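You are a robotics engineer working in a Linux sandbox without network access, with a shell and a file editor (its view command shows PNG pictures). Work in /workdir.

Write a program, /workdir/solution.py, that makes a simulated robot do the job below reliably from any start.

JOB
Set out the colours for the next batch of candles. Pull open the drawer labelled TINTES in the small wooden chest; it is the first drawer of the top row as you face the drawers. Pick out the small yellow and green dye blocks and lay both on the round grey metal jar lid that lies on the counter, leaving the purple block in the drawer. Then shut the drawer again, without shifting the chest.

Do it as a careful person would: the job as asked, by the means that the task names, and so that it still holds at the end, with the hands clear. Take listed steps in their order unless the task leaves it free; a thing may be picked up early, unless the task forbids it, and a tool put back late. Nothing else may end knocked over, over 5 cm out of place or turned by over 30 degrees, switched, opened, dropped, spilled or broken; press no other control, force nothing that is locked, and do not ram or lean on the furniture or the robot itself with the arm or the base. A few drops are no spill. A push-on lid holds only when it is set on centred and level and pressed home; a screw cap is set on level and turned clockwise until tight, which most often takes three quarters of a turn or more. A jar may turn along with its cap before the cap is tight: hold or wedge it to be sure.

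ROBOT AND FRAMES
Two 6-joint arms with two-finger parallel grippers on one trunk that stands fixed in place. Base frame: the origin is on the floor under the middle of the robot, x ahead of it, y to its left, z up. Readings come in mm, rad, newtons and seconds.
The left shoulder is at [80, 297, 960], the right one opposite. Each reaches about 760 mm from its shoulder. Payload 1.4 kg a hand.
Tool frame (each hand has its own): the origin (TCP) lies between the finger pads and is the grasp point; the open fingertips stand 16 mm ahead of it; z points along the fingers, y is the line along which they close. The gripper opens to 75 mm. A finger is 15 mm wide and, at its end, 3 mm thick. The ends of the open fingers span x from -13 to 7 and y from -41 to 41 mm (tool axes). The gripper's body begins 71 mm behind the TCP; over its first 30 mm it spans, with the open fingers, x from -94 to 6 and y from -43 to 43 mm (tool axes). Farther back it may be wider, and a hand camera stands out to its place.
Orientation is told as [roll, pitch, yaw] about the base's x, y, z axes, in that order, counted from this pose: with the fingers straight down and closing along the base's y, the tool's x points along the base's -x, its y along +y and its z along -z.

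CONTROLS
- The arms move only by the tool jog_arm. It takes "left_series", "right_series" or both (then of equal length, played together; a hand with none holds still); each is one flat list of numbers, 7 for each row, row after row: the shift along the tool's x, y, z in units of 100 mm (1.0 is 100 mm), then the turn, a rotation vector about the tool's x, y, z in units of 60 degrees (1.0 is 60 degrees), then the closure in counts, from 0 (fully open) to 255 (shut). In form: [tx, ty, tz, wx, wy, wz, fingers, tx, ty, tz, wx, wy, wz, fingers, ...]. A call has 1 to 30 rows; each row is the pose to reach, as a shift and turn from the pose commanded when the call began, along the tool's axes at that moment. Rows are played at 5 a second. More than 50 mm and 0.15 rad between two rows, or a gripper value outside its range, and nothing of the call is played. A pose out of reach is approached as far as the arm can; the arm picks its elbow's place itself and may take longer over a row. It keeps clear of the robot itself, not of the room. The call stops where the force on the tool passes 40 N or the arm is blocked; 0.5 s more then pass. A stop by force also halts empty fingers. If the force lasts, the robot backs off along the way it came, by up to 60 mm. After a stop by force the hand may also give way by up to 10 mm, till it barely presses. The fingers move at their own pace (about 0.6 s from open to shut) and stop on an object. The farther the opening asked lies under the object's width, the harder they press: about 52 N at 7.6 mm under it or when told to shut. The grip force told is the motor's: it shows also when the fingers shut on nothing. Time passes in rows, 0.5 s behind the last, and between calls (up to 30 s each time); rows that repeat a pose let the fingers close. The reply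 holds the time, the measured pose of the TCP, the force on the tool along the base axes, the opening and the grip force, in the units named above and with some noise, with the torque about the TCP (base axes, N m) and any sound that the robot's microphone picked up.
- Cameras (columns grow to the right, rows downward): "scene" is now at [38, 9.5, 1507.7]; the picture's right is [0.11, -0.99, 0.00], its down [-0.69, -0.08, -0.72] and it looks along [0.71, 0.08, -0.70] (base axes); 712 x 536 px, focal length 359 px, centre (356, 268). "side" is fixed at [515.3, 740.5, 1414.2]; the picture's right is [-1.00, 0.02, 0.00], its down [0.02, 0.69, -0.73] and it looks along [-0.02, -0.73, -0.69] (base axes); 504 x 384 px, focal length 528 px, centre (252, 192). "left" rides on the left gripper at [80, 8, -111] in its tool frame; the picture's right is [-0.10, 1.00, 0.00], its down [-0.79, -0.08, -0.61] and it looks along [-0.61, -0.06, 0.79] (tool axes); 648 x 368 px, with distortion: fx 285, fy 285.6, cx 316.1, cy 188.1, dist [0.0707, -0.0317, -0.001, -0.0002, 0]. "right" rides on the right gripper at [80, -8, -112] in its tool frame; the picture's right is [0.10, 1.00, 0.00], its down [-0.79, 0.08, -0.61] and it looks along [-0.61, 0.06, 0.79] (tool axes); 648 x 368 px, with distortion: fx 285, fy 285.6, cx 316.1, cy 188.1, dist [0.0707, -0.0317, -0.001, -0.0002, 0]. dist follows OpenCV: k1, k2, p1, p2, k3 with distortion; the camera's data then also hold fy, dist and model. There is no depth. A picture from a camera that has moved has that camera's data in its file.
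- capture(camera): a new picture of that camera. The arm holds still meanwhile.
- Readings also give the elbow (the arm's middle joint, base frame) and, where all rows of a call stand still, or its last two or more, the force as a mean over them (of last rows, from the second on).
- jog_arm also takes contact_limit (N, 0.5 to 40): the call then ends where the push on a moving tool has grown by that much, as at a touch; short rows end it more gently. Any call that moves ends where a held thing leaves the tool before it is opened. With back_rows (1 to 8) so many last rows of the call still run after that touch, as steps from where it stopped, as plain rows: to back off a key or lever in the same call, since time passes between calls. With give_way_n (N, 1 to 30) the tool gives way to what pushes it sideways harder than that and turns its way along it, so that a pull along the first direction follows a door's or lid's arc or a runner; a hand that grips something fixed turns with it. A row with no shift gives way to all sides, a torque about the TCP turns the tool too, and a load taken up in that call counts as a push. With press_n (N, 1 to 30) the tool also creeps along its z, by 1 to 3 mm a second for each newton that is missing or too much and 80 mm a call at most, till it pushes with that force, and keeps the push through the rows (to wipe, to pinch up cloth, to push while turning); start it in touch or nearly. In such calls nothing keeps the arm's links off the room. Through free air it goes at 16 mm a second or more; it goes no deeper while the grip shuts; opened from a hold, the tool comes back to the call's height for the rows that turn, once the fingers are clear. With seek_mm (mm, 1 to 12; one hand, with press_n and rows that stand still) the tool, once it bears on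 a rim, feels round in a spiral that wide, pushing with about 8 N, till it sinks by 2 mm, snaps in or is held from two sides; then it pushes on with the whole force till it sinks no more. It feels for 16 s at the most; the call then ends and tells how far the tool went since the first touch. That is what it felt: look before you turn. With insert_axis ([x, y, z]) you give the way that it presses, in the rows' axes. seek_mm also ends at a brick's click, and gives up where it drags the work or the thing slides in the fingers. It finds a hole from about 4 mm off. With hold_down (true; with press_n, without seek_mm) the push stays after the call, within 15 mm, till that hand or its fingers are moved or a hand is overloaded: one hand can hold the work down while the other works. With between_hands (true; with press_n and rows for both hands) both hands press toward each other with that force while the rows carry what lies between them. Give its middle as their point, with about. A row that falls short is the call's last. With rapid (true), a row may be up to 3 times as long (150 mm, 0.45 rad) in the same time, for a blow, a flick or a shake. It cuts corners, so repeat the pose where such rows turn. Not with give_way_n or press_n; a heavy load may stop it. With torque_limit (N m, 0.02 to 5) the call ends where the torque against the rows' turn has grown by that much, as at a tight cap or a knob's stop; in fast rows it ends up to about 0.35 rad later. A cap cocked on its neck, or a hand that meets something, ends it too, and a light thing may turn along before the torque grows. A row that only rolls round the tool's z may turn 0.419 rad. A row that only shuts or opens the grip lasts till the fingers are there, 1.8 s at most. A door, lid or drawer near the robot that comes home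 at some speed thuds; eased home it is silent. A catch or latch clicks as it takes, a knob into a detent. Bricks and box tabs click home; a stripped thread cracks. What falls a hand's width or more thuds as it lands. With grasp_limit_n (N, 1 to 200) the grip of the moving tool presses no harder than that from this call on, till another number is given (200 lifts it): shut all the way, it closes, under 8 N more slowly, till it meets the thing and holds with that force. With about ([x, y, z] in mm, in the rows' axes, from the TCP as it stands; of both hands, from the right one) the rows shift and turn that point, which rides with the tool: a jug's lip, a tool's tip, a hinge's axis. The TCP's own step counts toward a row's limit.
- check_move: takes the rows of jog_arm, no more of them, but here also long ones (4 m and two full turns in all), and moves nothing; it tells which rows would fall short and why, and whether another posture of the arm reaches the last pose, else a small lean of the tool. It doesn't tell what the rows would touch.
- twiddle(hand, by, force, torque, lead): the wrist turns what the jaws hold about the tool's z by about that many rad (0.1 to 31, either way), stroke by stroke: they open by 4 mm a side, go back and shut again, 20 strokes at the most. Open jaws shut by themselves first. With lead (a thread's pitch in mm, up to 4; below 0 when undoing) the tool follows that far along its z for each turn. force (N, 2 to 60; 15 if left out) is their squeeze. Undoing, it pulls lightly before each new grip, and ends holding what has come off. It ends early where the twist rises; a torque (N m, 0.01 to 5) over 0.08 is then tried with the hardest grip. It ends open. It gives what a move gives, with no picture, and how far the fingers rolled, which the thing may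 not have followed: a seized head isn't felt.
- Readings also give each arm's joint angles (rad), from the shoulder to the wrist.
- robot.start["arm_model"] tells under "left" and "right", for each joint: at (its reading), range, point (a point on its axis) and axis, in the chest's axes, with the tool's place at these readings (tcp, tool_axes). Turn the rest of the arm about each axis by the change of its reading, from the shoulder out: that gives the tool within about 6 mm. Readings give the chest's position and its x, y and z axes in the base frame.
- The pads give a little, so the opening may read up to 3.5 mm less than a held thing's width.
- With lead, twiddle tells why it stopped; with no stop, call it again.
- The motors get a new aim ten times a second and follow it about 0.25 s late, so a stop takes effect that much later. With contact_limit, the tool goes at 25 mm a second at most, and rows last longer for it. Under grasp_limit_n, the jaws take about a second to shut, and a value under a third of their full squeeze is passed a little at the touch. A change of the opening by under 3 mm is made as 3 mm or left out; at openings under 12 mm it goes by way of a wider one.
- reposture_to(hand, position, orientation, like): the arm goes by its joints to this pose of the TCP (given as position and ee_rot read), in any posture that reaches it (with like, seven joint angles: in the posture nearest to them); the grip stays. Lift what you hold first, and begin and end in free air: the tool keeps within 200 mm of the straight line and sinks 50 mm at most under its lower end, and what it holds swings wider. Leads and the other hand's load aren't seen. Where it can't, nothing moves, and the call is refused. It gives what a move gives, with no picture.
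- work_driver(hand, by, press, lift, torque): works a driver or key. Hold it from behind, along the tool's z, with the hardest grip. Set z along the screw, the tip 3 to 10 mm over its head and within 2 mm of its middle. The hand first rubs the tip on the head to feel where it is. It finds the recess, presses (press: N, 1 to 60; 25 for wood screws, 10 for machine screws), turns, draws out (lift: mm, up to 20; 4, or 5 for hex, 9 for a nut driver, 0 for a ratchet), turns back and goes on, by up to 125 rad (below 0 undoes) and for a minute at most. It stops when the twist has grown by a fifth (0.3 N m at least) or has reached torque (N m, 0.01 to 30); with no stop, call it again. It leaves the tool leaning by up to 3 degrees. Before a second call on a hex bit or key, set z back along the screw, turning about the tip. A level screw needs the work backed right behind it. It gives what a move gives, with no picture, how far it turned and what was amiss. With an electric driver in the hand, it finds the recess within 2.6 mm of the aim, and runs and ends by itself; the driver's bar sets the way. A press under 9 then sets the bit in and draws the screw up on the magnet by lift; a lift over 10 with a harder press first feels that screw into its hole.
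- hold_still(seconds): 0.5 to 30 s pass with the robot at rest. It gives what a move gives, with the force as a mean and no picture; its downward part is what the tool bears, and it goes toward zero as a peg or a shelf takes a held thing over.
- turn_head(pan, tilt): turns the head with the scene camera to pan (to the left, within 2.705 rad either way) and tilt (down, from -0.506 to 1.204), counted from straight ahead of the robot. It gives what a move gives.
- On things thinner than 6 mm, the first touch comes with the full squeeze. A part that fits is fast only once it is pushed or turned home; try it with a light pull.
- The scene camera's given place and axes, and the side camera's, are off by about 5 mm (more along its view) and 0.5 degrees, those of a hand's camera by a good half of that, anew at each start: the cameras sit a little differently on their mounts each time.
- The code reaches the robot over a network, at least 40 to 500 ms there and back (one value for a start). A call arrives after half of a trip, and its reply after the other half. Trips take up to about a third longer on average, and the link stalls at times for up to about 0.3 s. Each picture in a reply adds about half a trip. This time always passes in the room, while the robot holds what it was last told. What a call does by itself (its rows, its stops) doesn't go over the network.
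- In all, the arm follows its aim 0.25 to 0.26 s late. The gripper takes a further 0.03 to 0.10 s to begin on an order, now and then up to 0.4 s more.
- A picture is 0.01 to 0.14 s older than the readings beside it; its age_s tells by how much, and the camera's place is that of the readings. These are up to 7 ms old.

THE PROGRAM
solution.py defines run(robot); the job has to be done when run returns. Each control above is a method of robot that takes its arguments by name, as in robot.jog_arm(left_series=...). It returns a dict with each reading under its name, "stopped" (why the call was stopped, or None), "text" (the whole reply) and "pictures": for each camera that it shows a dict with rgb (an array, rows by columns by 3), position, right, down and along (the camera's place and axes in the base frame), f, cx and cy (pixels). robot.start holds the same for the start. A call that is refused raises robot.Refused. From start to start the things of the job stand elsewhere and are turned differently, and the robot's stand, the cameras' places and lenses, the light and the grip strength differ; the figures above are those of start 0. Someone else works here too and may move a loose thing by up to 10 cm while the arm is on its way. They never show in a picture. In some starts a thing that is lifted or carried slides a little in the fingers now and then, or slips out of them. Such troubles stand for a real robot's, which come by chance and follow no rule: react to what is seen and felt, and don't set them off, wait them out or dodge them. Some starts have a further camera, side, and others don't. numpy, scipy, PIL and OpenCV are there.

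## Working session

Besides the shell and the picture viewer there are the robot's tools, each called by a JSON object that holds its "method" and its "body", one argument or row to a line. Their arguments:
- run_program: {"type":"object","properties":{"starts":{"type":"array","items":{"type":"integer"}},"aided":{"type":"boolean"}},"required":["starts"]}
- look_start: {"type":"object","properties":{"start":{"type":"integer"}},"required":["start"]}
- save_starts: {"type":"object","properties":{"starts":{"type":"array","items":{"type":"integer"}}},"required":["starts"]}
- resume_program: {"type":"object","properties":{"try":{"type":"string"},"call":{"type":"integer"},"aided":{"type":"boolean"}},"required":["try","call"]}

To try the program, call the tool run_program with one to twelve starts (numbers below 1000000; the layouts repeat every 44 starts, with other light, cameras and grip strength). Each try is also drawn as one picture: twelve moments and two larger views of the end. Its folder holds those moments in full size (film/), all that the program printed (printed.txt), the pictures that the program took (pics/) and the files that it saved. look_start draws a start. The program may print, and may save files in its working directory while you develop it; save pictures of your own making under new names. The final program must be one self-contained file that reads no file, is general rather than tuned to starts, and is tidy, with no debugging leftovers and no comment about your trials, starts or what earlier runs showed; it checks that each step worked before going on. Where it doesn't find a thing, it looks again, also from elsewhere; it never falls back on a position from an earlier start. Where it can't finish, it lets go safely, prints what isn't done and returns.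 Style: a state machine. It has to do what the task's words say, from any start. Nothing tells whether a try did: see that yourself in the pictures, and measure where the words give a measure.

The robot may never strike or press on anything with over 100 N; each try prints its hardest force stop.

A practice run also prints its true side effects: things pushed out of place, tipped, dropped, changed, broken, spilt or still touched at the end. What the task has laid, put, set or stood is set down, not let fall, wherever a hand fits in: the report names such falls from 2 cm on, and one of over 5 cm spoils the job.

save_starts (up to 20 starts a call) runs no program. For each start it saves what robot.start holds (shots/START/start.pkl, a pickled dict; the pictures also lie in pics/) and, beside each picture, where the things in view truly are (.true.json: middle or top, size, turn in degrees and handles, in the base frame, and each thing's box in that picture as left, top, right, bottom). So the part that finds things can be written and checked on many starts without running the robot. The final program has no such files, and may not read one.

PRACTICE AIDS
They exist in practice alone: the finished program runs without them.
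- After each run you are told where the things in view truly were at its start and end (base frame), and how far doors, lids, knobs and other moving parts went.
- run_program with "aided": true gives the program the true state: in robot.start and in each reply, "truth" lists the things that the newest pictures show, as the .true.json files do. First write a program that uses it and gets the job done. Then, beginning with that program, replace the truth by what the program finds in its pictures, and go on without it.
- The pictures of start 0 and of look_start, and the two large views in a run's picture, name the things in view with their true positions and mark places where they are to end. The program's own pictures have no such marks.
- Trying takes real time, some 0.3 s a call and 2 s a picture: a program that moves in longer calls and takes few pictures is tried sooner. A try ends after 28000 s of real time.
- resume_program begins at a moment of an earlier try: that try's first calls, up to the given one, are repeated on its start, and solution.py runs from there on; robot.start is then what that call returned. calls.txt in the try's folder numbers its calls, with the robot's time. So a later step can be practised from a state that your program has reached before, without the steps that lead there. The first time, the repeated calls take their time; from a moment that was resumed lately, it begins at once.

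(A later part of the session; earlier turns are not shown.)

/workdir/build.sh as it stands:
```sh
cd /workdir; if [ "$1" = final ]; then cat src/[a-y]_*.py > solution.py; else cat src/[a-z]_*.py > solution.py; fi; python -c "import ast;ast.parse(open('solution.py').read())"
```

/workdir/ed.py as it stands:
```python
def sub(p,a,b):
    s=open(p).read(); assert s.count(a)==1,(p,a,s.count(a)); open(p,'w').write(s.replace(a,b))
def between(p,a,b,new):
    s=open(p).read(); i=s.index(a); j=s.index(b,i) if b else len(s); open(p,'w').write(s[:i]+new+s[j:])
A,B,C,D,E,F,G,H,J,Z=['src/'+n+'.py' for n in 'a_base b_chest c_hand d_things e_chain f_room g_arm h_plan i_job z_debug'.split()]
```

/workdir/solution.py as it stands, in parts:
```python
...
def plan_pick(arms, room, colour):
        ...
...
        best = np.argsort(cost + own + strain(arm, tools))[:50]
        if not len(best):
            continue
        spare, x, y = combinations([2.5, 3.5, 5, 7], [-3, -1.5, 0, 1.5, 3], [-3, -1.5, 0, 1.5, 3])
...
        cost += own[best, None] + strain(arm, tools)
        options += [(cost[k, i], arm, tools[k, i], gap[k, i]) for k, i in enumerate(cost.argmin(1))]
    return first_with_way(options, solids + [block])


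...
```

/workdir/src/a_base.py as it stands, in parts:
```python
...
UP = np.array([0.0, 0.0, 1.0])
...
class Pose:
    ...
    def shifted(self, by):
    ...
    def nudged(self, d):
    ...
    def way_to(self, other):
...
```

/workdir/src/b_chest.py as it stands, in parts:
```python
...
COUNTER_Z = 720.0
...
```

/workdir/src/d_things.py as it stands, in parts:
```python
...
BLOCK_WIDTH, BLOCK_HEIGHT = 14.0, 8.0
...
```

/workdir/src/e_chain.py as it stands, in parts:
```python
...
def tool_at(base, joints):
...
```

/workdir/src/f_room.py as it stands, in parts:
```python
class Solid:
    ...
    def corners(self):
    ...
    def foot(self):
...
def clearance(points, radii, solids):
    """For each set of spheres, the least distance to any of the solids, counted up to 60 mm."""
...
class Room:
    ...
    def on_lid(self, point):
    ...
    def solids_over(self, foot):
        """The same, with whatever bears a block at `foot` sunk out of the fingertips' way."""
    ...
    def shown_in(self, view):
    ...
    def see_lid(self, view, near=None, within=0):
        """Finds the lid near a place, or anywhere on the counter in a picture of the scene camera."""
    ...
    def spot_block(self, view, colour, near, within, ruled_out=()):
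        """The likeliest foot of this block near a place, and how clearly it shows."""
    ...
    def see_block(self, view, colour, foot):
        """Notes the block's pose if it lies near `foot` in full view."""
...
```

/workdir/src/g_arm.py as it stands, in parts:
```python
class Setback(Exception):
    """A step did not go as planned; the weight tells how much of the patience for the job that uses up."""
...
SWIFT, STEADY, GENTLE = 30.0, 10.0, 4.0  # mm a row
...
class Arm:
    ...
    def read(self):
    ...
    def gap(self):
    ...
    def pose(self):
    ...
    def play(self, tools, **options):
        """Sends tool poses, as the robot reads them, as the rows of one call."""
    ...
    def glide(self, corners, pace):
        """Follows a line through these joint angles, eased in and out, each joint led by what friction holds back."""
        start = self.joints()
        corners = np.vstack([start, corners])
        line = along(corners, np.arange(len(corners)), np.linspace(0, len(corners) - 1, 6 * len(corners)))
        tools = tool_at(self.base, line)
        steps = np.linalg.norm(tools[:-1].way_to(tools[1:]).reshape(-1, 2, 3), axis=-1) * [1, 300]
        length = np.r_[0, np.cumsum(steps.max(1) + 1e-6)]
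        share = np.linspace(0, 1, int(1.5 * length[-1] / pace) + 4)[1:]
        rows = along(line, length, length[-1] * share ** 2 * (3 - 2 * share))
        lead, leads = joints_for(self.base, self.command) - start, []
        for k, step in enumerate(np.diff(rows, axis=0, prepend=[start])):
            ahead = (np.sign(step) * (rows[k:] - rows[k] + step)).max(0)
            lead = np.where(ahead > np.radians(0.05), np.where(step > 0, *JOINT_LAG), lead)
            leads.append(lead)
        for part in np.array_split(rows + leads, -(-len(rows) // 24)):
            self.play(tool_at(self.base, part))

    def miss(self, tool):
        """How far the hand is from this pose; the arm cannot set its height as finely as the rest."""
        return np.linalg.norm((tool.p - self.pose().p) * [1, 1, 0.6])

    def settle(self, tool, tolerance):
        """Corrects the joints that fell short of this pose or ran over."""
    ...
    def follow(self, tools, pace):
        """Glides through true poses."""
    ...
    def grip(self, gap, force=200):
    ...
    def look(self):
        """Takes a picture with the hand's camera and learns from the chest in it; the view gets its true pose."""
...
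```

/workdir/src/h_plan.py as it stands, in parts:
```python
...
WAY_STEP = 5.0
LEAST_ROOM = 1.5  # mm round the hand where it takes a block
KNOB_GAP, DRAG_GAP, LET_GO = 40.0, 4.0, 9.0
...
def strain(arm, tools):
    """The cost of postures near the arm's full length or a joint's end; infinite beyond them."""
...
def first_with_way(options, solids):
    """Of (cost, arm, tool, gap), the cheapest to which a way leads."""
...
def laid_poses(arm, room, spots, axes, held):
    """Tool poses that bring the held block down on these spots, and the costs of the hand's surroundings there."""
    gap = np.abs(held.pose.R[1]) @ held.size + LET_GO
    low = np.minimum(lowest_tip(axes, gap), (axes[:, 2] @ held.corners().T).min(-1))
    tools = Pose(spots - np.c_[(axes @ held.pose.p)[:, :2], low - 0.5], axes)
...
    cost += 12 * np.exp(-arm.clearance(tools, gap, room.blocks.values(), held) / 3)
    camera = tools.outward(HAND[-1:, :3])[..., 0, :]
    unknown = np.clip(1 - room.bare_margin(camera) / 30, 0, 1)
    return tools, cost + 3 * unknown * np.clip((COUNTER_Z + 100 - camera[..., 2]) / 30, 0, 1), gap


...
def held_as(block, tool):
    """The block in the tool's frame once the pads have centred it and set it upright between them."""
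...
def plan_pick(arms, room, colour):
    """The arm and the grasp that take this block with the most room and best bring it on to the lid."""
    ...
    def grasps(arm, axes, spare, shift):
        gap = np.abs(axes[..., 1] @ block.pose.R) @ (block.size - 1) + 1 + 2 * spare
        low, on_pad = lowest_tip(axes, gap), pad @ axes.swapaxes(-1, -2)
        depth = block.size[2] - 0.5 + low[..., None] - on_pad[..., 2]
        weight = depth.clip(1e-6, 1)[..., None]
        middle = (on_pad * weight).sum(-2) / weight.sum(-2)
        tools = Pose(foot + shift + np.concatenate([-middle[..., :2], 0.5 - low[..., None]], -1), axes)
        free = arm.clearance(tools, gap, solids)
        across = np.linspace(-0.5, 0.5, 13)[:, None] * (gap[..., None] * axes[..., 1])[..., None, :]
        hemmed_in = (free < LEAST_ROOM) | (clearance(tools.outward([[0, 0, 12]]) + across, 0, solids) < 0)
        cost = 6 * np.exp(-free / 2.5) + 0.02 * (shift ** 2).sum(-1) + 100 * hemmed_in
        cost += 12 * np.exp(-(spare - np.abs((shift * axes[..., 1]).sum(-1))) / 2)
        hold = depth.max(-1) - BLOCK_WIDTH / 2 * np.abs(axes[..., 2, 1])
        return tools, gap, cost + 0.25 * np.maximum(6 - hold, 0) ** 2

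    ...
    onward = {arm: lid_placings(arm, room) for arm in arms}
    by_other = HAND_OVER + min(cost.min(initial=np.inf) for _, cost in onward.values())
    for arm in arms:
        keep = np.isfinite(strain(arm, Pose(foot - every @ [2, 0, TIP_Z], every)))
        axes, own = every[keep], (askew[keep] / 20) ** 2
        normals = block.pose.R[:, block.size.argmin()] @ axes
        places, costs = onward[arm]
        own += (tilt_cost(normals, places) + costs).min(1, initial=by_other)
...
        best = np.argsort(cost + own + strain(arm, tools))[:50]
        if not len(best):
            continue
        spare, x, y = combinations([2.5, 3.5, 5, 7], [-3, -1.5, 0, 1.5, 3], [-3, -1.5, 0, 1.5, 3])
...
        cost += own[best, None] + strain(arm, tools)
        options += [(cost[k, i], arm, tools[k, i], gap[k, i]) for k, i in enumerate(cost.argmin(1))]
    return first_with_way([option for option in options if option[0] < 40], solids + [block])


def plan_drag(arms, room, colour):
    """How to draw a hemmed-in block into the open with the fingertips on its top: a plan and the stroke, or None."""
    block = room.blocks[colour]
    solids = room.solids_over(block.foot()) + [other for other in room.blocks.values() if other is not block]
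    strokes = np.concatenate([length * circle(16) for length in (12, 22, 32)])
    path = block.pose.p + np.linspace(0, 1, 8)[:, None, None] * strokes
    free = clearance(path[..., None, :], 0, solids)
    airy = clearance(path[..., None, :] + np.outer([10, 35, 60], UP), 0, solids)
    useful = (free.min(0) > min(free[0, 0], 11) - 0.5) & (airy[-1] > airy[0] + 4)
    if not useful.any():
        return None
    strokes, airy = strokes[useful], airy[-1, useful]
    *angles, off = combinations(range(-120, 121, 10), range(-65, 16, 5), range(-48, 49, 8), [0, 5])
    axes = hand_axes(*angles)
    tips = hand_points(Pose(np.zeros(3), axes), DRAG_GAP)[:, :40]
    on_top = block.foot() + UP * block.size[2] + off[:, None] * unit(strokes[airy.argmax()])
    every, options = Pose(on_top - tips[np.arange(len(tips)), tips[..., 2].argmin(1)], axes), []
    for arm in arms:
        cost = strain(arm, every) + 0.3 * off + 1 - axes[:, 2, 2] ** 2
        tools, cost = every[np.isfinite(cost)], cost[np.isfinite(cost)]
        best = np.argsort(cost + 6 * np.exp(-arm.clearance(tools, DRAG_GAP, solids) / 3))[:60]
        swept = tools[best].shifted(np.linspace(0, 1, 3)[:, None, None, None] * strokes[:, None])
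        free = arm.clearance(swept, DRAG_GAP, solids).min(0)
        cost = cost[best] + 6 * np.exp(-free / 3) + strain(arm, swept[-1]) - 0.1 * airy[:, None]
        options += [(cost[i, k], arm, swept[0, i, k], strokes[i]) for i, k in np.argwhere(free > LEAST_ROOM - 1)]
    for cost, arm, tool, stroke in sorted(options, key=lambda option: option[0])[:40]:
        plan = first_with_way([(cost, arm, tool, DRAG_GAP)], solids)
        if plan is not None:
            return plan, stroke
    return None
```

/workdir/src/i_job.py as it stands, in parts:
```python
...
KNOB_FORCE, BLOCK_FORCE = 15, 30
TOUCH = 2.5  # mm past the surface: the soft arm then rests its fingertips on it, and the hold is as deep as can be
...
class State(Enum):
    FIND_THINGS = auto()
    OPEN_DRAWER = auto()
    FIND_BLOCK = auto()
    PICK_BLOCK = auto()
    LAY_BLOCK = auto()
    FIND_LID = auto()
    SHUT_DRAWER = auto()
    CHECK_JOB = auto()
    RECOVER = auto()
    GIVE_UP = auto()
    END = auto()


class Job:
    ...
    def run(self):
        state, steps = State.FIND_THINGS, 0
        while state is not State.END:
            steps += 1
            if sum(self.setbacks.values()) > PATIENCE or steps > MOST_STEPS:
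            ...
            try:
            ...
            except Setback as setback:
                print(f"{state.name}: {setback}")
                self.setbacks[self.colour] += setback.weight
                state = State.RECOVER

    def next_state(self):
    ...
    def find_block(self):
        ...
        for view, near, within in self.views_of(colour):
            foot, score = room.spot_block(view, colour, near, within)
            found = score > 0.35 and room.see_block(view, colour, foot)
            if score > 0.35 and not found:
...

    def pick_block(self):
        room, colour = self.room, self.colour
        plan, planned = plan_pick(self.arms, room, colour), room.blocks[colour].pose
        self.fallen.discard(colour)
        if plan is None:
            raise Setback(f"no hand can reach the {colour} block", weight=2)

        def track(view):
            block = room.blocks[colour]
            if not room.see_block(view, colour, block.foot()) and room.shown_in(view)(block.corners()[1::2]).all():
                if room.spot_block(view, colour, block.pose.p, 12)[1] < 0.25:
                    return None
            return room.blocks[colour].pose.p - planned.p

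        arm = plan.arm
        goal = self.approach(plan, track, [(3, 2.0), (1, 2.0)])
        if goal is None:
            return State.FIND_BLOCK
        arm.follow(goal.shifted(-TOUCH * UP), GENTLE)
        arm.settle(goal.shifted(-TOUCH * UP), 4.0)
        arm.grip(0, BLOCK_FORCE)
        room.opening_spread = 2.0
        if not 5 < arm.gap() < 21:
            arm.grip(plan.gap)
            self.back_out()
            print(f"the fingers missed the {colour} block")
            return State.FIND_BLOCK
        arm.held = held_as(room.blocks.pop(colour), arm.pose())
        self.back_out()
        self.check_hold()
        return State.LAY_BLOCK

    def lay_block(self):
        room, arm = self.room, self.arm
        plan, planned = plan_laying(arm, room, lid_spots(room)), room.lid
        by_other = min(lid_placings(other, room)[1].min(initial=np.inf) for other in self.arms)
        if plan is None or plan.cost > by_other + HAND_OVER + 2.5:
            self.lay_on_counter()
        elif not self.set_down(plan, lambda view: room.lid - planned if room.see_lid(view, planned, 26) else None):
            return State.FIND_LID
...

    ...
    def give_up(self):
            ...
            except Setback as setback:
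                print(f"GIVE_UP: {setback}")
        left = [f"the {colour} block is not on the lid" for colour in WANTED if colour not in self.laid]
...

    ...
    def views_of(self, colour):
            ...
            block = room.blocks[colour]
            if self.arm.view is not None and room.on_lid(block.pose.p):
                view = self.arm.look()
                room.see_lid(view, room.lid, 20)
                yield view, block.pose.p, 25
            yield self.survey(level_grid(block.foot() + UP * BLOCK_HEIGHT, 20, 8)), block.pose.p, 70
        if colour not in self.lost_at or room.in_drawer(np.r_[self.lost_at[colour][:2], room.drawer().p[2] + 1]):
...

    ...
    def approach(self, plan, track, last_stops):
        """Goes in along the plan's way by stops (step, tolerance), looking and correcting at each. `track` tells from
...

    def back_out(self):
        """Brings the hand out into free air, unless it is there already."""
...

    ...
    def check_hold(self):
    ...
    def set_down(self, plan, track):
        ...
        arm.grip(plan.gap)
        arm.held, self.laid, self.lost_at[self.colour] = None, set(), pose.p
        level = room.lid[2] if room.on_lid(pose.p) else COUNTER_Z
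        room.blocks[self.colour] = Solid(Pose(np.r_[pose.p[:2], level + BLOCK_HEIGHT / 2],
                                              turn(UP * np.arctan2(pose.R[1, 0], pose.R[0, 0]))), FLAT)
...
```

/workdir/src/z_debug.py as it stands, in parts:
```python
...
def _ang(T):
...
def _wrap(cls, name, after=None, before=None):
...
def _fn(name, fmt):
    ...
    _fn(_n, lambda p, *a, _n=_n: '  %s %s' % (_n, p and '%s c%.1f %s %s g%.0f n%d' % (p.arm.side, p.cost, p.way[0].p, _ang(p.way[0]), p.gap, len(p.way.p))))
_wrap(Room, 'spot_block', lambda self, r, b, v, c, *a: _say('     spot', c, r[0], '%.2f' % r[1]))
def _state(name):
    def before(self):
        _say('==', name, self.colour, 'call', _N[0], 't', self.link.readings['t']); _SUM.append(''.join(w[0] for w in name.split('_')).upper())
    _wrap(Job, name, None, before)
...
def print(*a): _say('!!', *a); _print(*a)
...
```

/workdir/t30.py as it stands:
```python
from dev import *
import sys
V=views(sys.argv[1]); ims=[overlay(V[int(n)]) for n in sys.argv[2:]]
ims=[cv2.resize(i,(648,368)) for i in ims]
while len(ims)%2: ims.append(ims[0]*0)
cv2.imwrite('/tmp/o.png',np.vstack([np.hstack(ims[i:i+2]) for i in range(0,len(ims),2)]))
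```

```bash
cd /workdir && python3 - <<'E'
from ed import *
sub(H,'range(-48, 49, 8), [0, 5])','range(-30, 31, 10), [0, 5])')
sub(H,'''        cost = 6 * np.exp(-free / 2.5) + 0.02 * (shift ** 2).sum(-1) + 100 * hemmed_in
''','''        cost = 6 * np.exp(-free / 2.5) + 0.02 * (shift ** 2).sum(-1)
''')
sub(H,'return tools, gap, cost + 0.25 * np.maximum(6 - hold, 0) ** 2','return tools, gap, cost + 0.25 * np.maximum(6 - hold, 0) ** 2, hemmed_in')
sub(H,'''        tools, _, cost = grasps(arm, axes, 4.0, np.zeros(3))
        best = np.argsort(cost + own + strain(arm, tools))[:50]''','''        tools, _, cost, hemmed_in = grasps(arm, axes, 4.0, np.zeros(3))
        best = np.argsort(cost + own + strain(arm, tools) + 3 * hemmed_in)[:50]''')
sub(H,'''        tools, gap, cost = grasps(arm, axes[best, None], spare, np.c_[x, y, 0 * x])
        cost += own[best, None] + strain(arm, tools)
''','''        tools, gap, cost, hemmed_in = grasps(arm, axes[best, None], spare, np.c_[x, y, 0 * x])
        cost += np.where(hemmed_in, np.inf, own[best, None] + strain(arm, tools))
''')
sub(H,'first_with_way([option for option in options if option[0] < 40], solids + [block])','first_with_way(options, solids + [block])')
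sub(H,'''    cost = 6 * np.exp(-arm.clearance(tools, gap, room.solids_over(spots.reshape(-1, 3).mean(0))) / 5)
''','''    free = arm.clearance(tools, gap, room.solids_over(spots.reshape(-1, 3).mean(0)))
    cost = np.where(free < LEAST_ROOM, np.inf, 6 * np.exp(-free / 5))
''')
sub(H,'# mm round the hand where it takes a block','# mm round the hand where it takes or lays a block')
sub(G,'''        for part in np.array_split(rows + leads, -(-len(rows) // 24)):
            self.play(tool_at(self.base, part))
''','''        for part in np.array_split(rows + leads, -(-len(rows) // 24)):
            self.play(tool_at(self.base, part))
            behind = self.command.way_to(self.read())
            if np.linalg.norm(behind[:3]) > 32:
                self.play(self.command.nudged(np.linspace(0, 1, 9)[1:, None] * behind))
                raise Setback(f"something holds the {self.side} arm back")
''')
sub(J,'''    PICK_BLOCK = auto()
''','''    PICK_BLOCK = auto()
    FREE_BLOCK = auto()
''')
between(J,'    def pick_block(self):','    def lay_block(self):','''    def pick_block(self):
        room, colour = self.room, self.colour
        plan = plan_pick(self.arms, room, colour)
        self.fallen.discard(colour)
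        if plan is None:
            return State.FREE_BLOCK
        arm, goal = plan.arm, self.approach_block(plan)
        if goal is None:
            return State.FIND_BLOCK
        arm.follow(goal.shifted(-TOUCH * UP), GENTLE)
        arm.settle(goal.shifted(-TOUCH * UP), 4.0)
        arm.grip(0, BLOCK_FORCE)
        room.opening_spread = 2.0
        if not 5 < arm.gap() < BLOCK_WIDTH + 1.5:
            arm.grip(plan.gap)
            self.back_out()
            self.note(Setback(f"the fingers missed the {colour} block"))
            return State.FIND_BLOCK
        arm.held = held_as(room.blocks.pop(colour), arm.pose())
        self.back_out()
        self.check_hold()
        return State.LAY_BLOCK

    def free_block(self):
        room, colour = self.room, self.colour
        block = room.blocks[colour]
        if room.on_lid(block.pose.p):
            return State.FIND_BLOCK
        plan, stroke = plan_drag(self.arms, room, colour)
        goal = self.approach_block(plan)
        if goal is not None:
            pressed = goal.shifted(-2 * TOUCH * UP)
            plan.arm.follow(pressed, GENTLE)
            plan.arm.follow(pressed.shifted(np.linspace(0, stroke, 5)[1:]), GENTLE)
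            block.pose, room.opening_spread = block.pose.shifted(stroke / 2), 3.0
            self.back_out()
        return State.FIND_BLOCK

''')
sub(J,'''    def back_out(self):''','''    def approach_block(self, plan):
        room, colour = self.room, self.colour
        planned = room.blocks[colour].pose.p

        def track(view):
            block = room.blocks[colour]
            if not room.see_block(view, colour, block.foot()) and room.shown_in(view)(block.corners()[1::2]).all():
                if room.spot_block(view, colour, block.pose.p, 12)[1] < 0.25:
                    return None
            return room.blocks[colour].pose.p - planned

        return self.approach(plan, track, [(3, 2.0), (1, 2.0)])

    def back_out(self):''')
sub(J,'''                print(f"{state.name}: {setback}")
                self.setbacks[self.colour] += setback.weight
                state = State.RECOVER
''','''                self.note(setback)
                state = State.RECOVER

    def note(self, setback):
        print(f"Setback: {setback}")
        self.setbacks[self.colour] += setback.weight
''')
sub(J,'''                print(f"GIVE_UP: {setback}")''','''                self.note(setback)''')
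sub(H,'''    useful = (free.min(0) > min(free[0, 0], 11) - 0.5) & (airy[-1] > airy[0] + 4)
    if not useful.any():
        return None
''','''    useful = (free.min(0) > min(free[0, 0], 11) - 0.5) & (airy[-1] > airy[0] + 4)
    out_of_reach = Setback(f"no hand can reach the {colour} block", weight=2)
    if not useful.any():
        raise out_of_reach
''')
sub(H,'''            return plan, stroke
    return None''','''            return plan, stroke
    raise out_of_reach''')
sub(H,'a plan and the stroke, or None."""','a plan and the stroke."""')
sub(Z,"_wrap(Room, 'spot_block'","_fn('plan_drag', lambda r, *a: '  plan_drag %s c%.1f %s %s stroke %s' % (r[0].arm.side, r[0].cost, r[0].way[0].p, _ang(r[0].way[0]), r[1]))\n_wrap(Room, 'spot_block'")
sub(Z,"_SUM.append(''.join(w[0] for w in name.split('_')).upper())","_SUM.append('DRAG' if name == 'free_block' else ''.join(w[0] for w in name.split('_')).upper())")
E
python3 - <<'E'
import glob,re,numpy as np
m=[]
for f in glob.glob('/workdir/runs/01[89]*/events.txt'):
    for l in open(f):
        if 'follow miss' in l: m.append(np.linalg.norm([float(x) for x in re.search(r'\[(.*)\]',l).group(1).split()]))
print(np.sort(m)[-12:])
E
python3 t30.py runs/019_start27 $(grep -B12 "== find_lid" runs/019_start27/events.txt | grep "look" | awk '{print $2}') ; grep -v "^      \(call\|rows\)" runs/019_start27/events.txt | grep -B12 -A12 "== find_lid" | cut -c1-150
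```

```text
[ 8.88763186  9.01110426  9.16842407 10.67005155 11.13283432 12.39879026
 12.67320007 12.70747811 13.0644556  13.38133028 13.50666502 50.32305635]
     fit_block green [682.6 218.9 735.7] yaw 78 h 8 fill 0.84
    follow miss [ 2.3 -0.9  6.7] calls 1
    settle miss [-1.2  1.8  0.6] calls 3
   look 171 l [ 85.2 393.9  33.6] (-18 -45 -0) n 45 0.98 ride 0/0 corr [-0.2 -1.3 -0.1] 0.1 deg op 94.3 
     fit_block green [681.1 219.4 735.7] yaw 0 h 8 fill 0.84
    follow miss [-0.7  0.3  2.4] calls 1
    grip (0, 30) -> 13.0
    follow miss [-0.6 -1.3 -2.5] calls 1
== lay_block green call 174 t 317.2
  plan_laying left c1.0 [694.4 222.4 748.4] (-0 -45 0) g23 n11
   look 176 l [107.  395.4  82.2] (0 -45 -0) n 6 0.21 ride 0/0 corr [0. 0. 0.] 0.0 deg op 94.3 UNSURE
     lid True [691.7 203.6 732.4] 0.71 1.00
== find_lid green call 176 t 319.6
   look 177 l [107.  395.4  82.2] (0 -45 -0) n 0 0.00 ride 0/0 corr [0. 0. 0.] 0.0 deg op 94.3 UNSURE
     lid True [691.7 203.6 732.3] 0.72 1.00
== lay_block green call 177 t 319.6
  plan_laying left c0.9 [678.7 217.5 750.1] (-10 -40 0) g23 n11
   look 179 l [ 88.2 388.2  75.5] (-10 -40 -0) n 45 0.98 ride 0/0 corr [-0.3 -1.4  0. ] 0.2 deg op 94.3 
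     lid True [693.9 204.8 731.9] 0.78 0.97
    follow miss [-0.3  0.4  3.2] calls 1
   look 181 l [ 92.  391.8  48.3] (-10 -40 -0) n 35 1.00 ride 0/0 corr [0.2 0.4 0.3] 0.1 deg op 94.3 
     lid True [694.1 204.6 731.9] 0.79 0.93
    follow miss [ 3.1 -0.7  8.3] calls 1
    settle miss [1.5 0.2 4.1] calls 1
    grip (np.float64(23.070794505850046),) -> 22.9
```

```bash
cd /workdir && grep -v "^      \(call\|rows\)" runs/019_start27/events.txt | grep -B50 "== find_lid" | grep -v "follow\|settle" | head -32 | cut -c1-150; grep " lid " runs/018_start42/events.txt runs/017_start6/events.txt
```

```text
   look 134 r [-52.4 123.7 113.9] (95 -35 3) n 31 0.94 ride 29/31 corr [ 0.1 -1.3 -0.6] 0.2 deg op 94.4 
     fit_block none
    grip (0, 30) -> 13.0
== lay_block yellow call 137 t 257.4
  plan_laying None
  plan_laying right c0.5 [506.   91.2 741. ] (50 -30 0) g23 n11
   look 139 r [-81.4 263.1  74.8] (50 -30 0) n 7 1.00 ride 0/0 corr [0. 0. 0.] 0.0 deg op 94.4 UNSURE
   look 142 r [-80.8 262.5  37.1] (50 -30 -0) n 2 0.67 ride 0/0 corr [0. 0. 0.] 0.0 deg op 94.4 UNSURE
    grip (np.float64(23.000913217055796),) -> 22.9
== find_block green call 145 t 273.8
   look 146 r [-81.7 260.6  70.8] (50 -30 -0) n 7 0.88 ride 0/0 corr [0. 0. 0.] 0.0 deg op 94.4 UNSURE
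     lid True [708.6 209.4 731.7] 0.74 0.97
     spot green [708.6 201.9 731.7] 0.22
   look 150 l [ 18.8 418.6 158.3] (-40 -30 0) n 202 0.96 ride 41/46 corr [0.6 2.4 1.4] 0.8 deg op 94.3 
     spot green [680.1 219.9 731.7] 1.00
     fit_block green [681.6 218.9 735.7] yaw 72 h 8 fill 0.79
     spot yellow [673.6 250.9 720. ] 0.06
     spot purple [654.6 155.4 731.7] 0.00
== pick_block green call 150 t 289.3
  plan_pick left c1.9 [674.5 221.2 748.1] (-18 -45 0) g28 n11
    grip (np.float64(28.000000000000007),) -> 27.9
   look 153 l [ 84.3 394.6  79.4] (-18 -45 0) n 56 0.98 ride 0/0 corr [-0.5 -0.2  0.9] 0.1 deg op 94.3 
     fit_block green [683.1 218.4 735.7] yaw 78 h 8 fill 0.84
   look 158 l [ 86.9 394.   45.2] (-18 -45 0) n 48 0.96 ride 0/0 corr [-0.2  0.4 -0.1] 0.0 deg op 94.3 
     fit_block green [684.1 217.9 735.7] yaw 78 h 8 fill 0.81
   look 162 l [ 89.9 393.2  46.8] (-18 -46 0) n 48 0.98 ride 0/0 corr [-0.1  0.1 -0.1] 0.0 deg op 94.3 
     fit_block green [683.6 218.4 735.7] yaw 78 h 8 fill 0.85
   look 166 l [ 86.6 393.2  42.7] (-18 -45 -0) n 48 0.98 ride 0/0 corr [-0.2 -0.6 -0.1] 0.1 deg op 94.3 
     fit_block green [682.6 218.9 735.7] yaw 78 h 8 fill 0.84
   look 171 l [ 85.2 393.9  33.6] (-18 -45 -0) n 45 0.98 ride 0/0 corr [-0.2 -1.3 -0.1] 0.1 deg op 94.3 
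     fit_block green [681.1 219.4 735.7] yaw 0 h 8 fill 0.84
    grip (0, 30) -> 13.0
runs/018_start42/events.txt:     lid True [704.2 127.8 732. ] 0.65 1.00
runs/018_start42/events.txt:     lid True [702.3 128.5 732.7] 0.75 0.97
runs/018_start42/events.txt:     lid True [702.7 128.4 732.5] 0.75 0.93
runs/018_start42/events.txt:     lid True [701.8 128.7 732.9] 0.75 0.94
runs/018_start42/events.txt:     lid True [714.4 135.5 730.4] 0.54 0.83
runs/018_start42/events.txt:     lid True [703.3 128.  732.9] 0.69 1.00
runs/018_start42/events.txt:     lid True [702.9 128.3 732.9] 0.75 1.00
runs/018_start42/events.txt:     lid True [703.9 127.7 732.6] 0.76 0.97
runs/018_start42/events.txt:     lid True [702.8 129.  733.3] 0.63 0.89
runs/018_start42/events.txt:     lid True [702.8 128.8 733.3] 0.67 0.89
runs/018_start42/events.txt:     lid True [704.3 128.  732. ] 0.65 1.00
```

```bash
cd /workdir && python3 - <<'E'
from ed import *
sub(J,'''            if self.arm.view is not None and room.on_lid(block.pose.p):
                view = self.arm.look()
                room.see_lid(view, room.lid, 20)
                yield view, block.pose.p, 25
''','''            if room.on_lid(block.pose.p) and np.linalg.norm(self.arm.pose().p - room.lid) < 110:
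                yield self.arm.look(), block.pose.p, 25
''')
sub(J,'''            foot, score = room.spot_block(view, colour, near, within)
            found =''','''            if np.linalg.norm(near - room.lid) < 60:
                room.see_lid(view, room.lid, 20)
            foot, score = room.spot_block(view, colour, near, within)
            found =''')
sub(J,'''        arm.held, self.laid, self.lost_at[self.colour] = None, set(), pose.p
        level = room.lid[2] if room.on_lid(pose.p) else COUNTER_Z
''','''        arm.held, self.lost_at[self.colour], level = None, pose.p, COUNTER_Z
        if room.on_lid(pose.p):
            self.laid, level = set(), room.lid[2]
''')
E
sh build.sh
```

```text
(no output)
```

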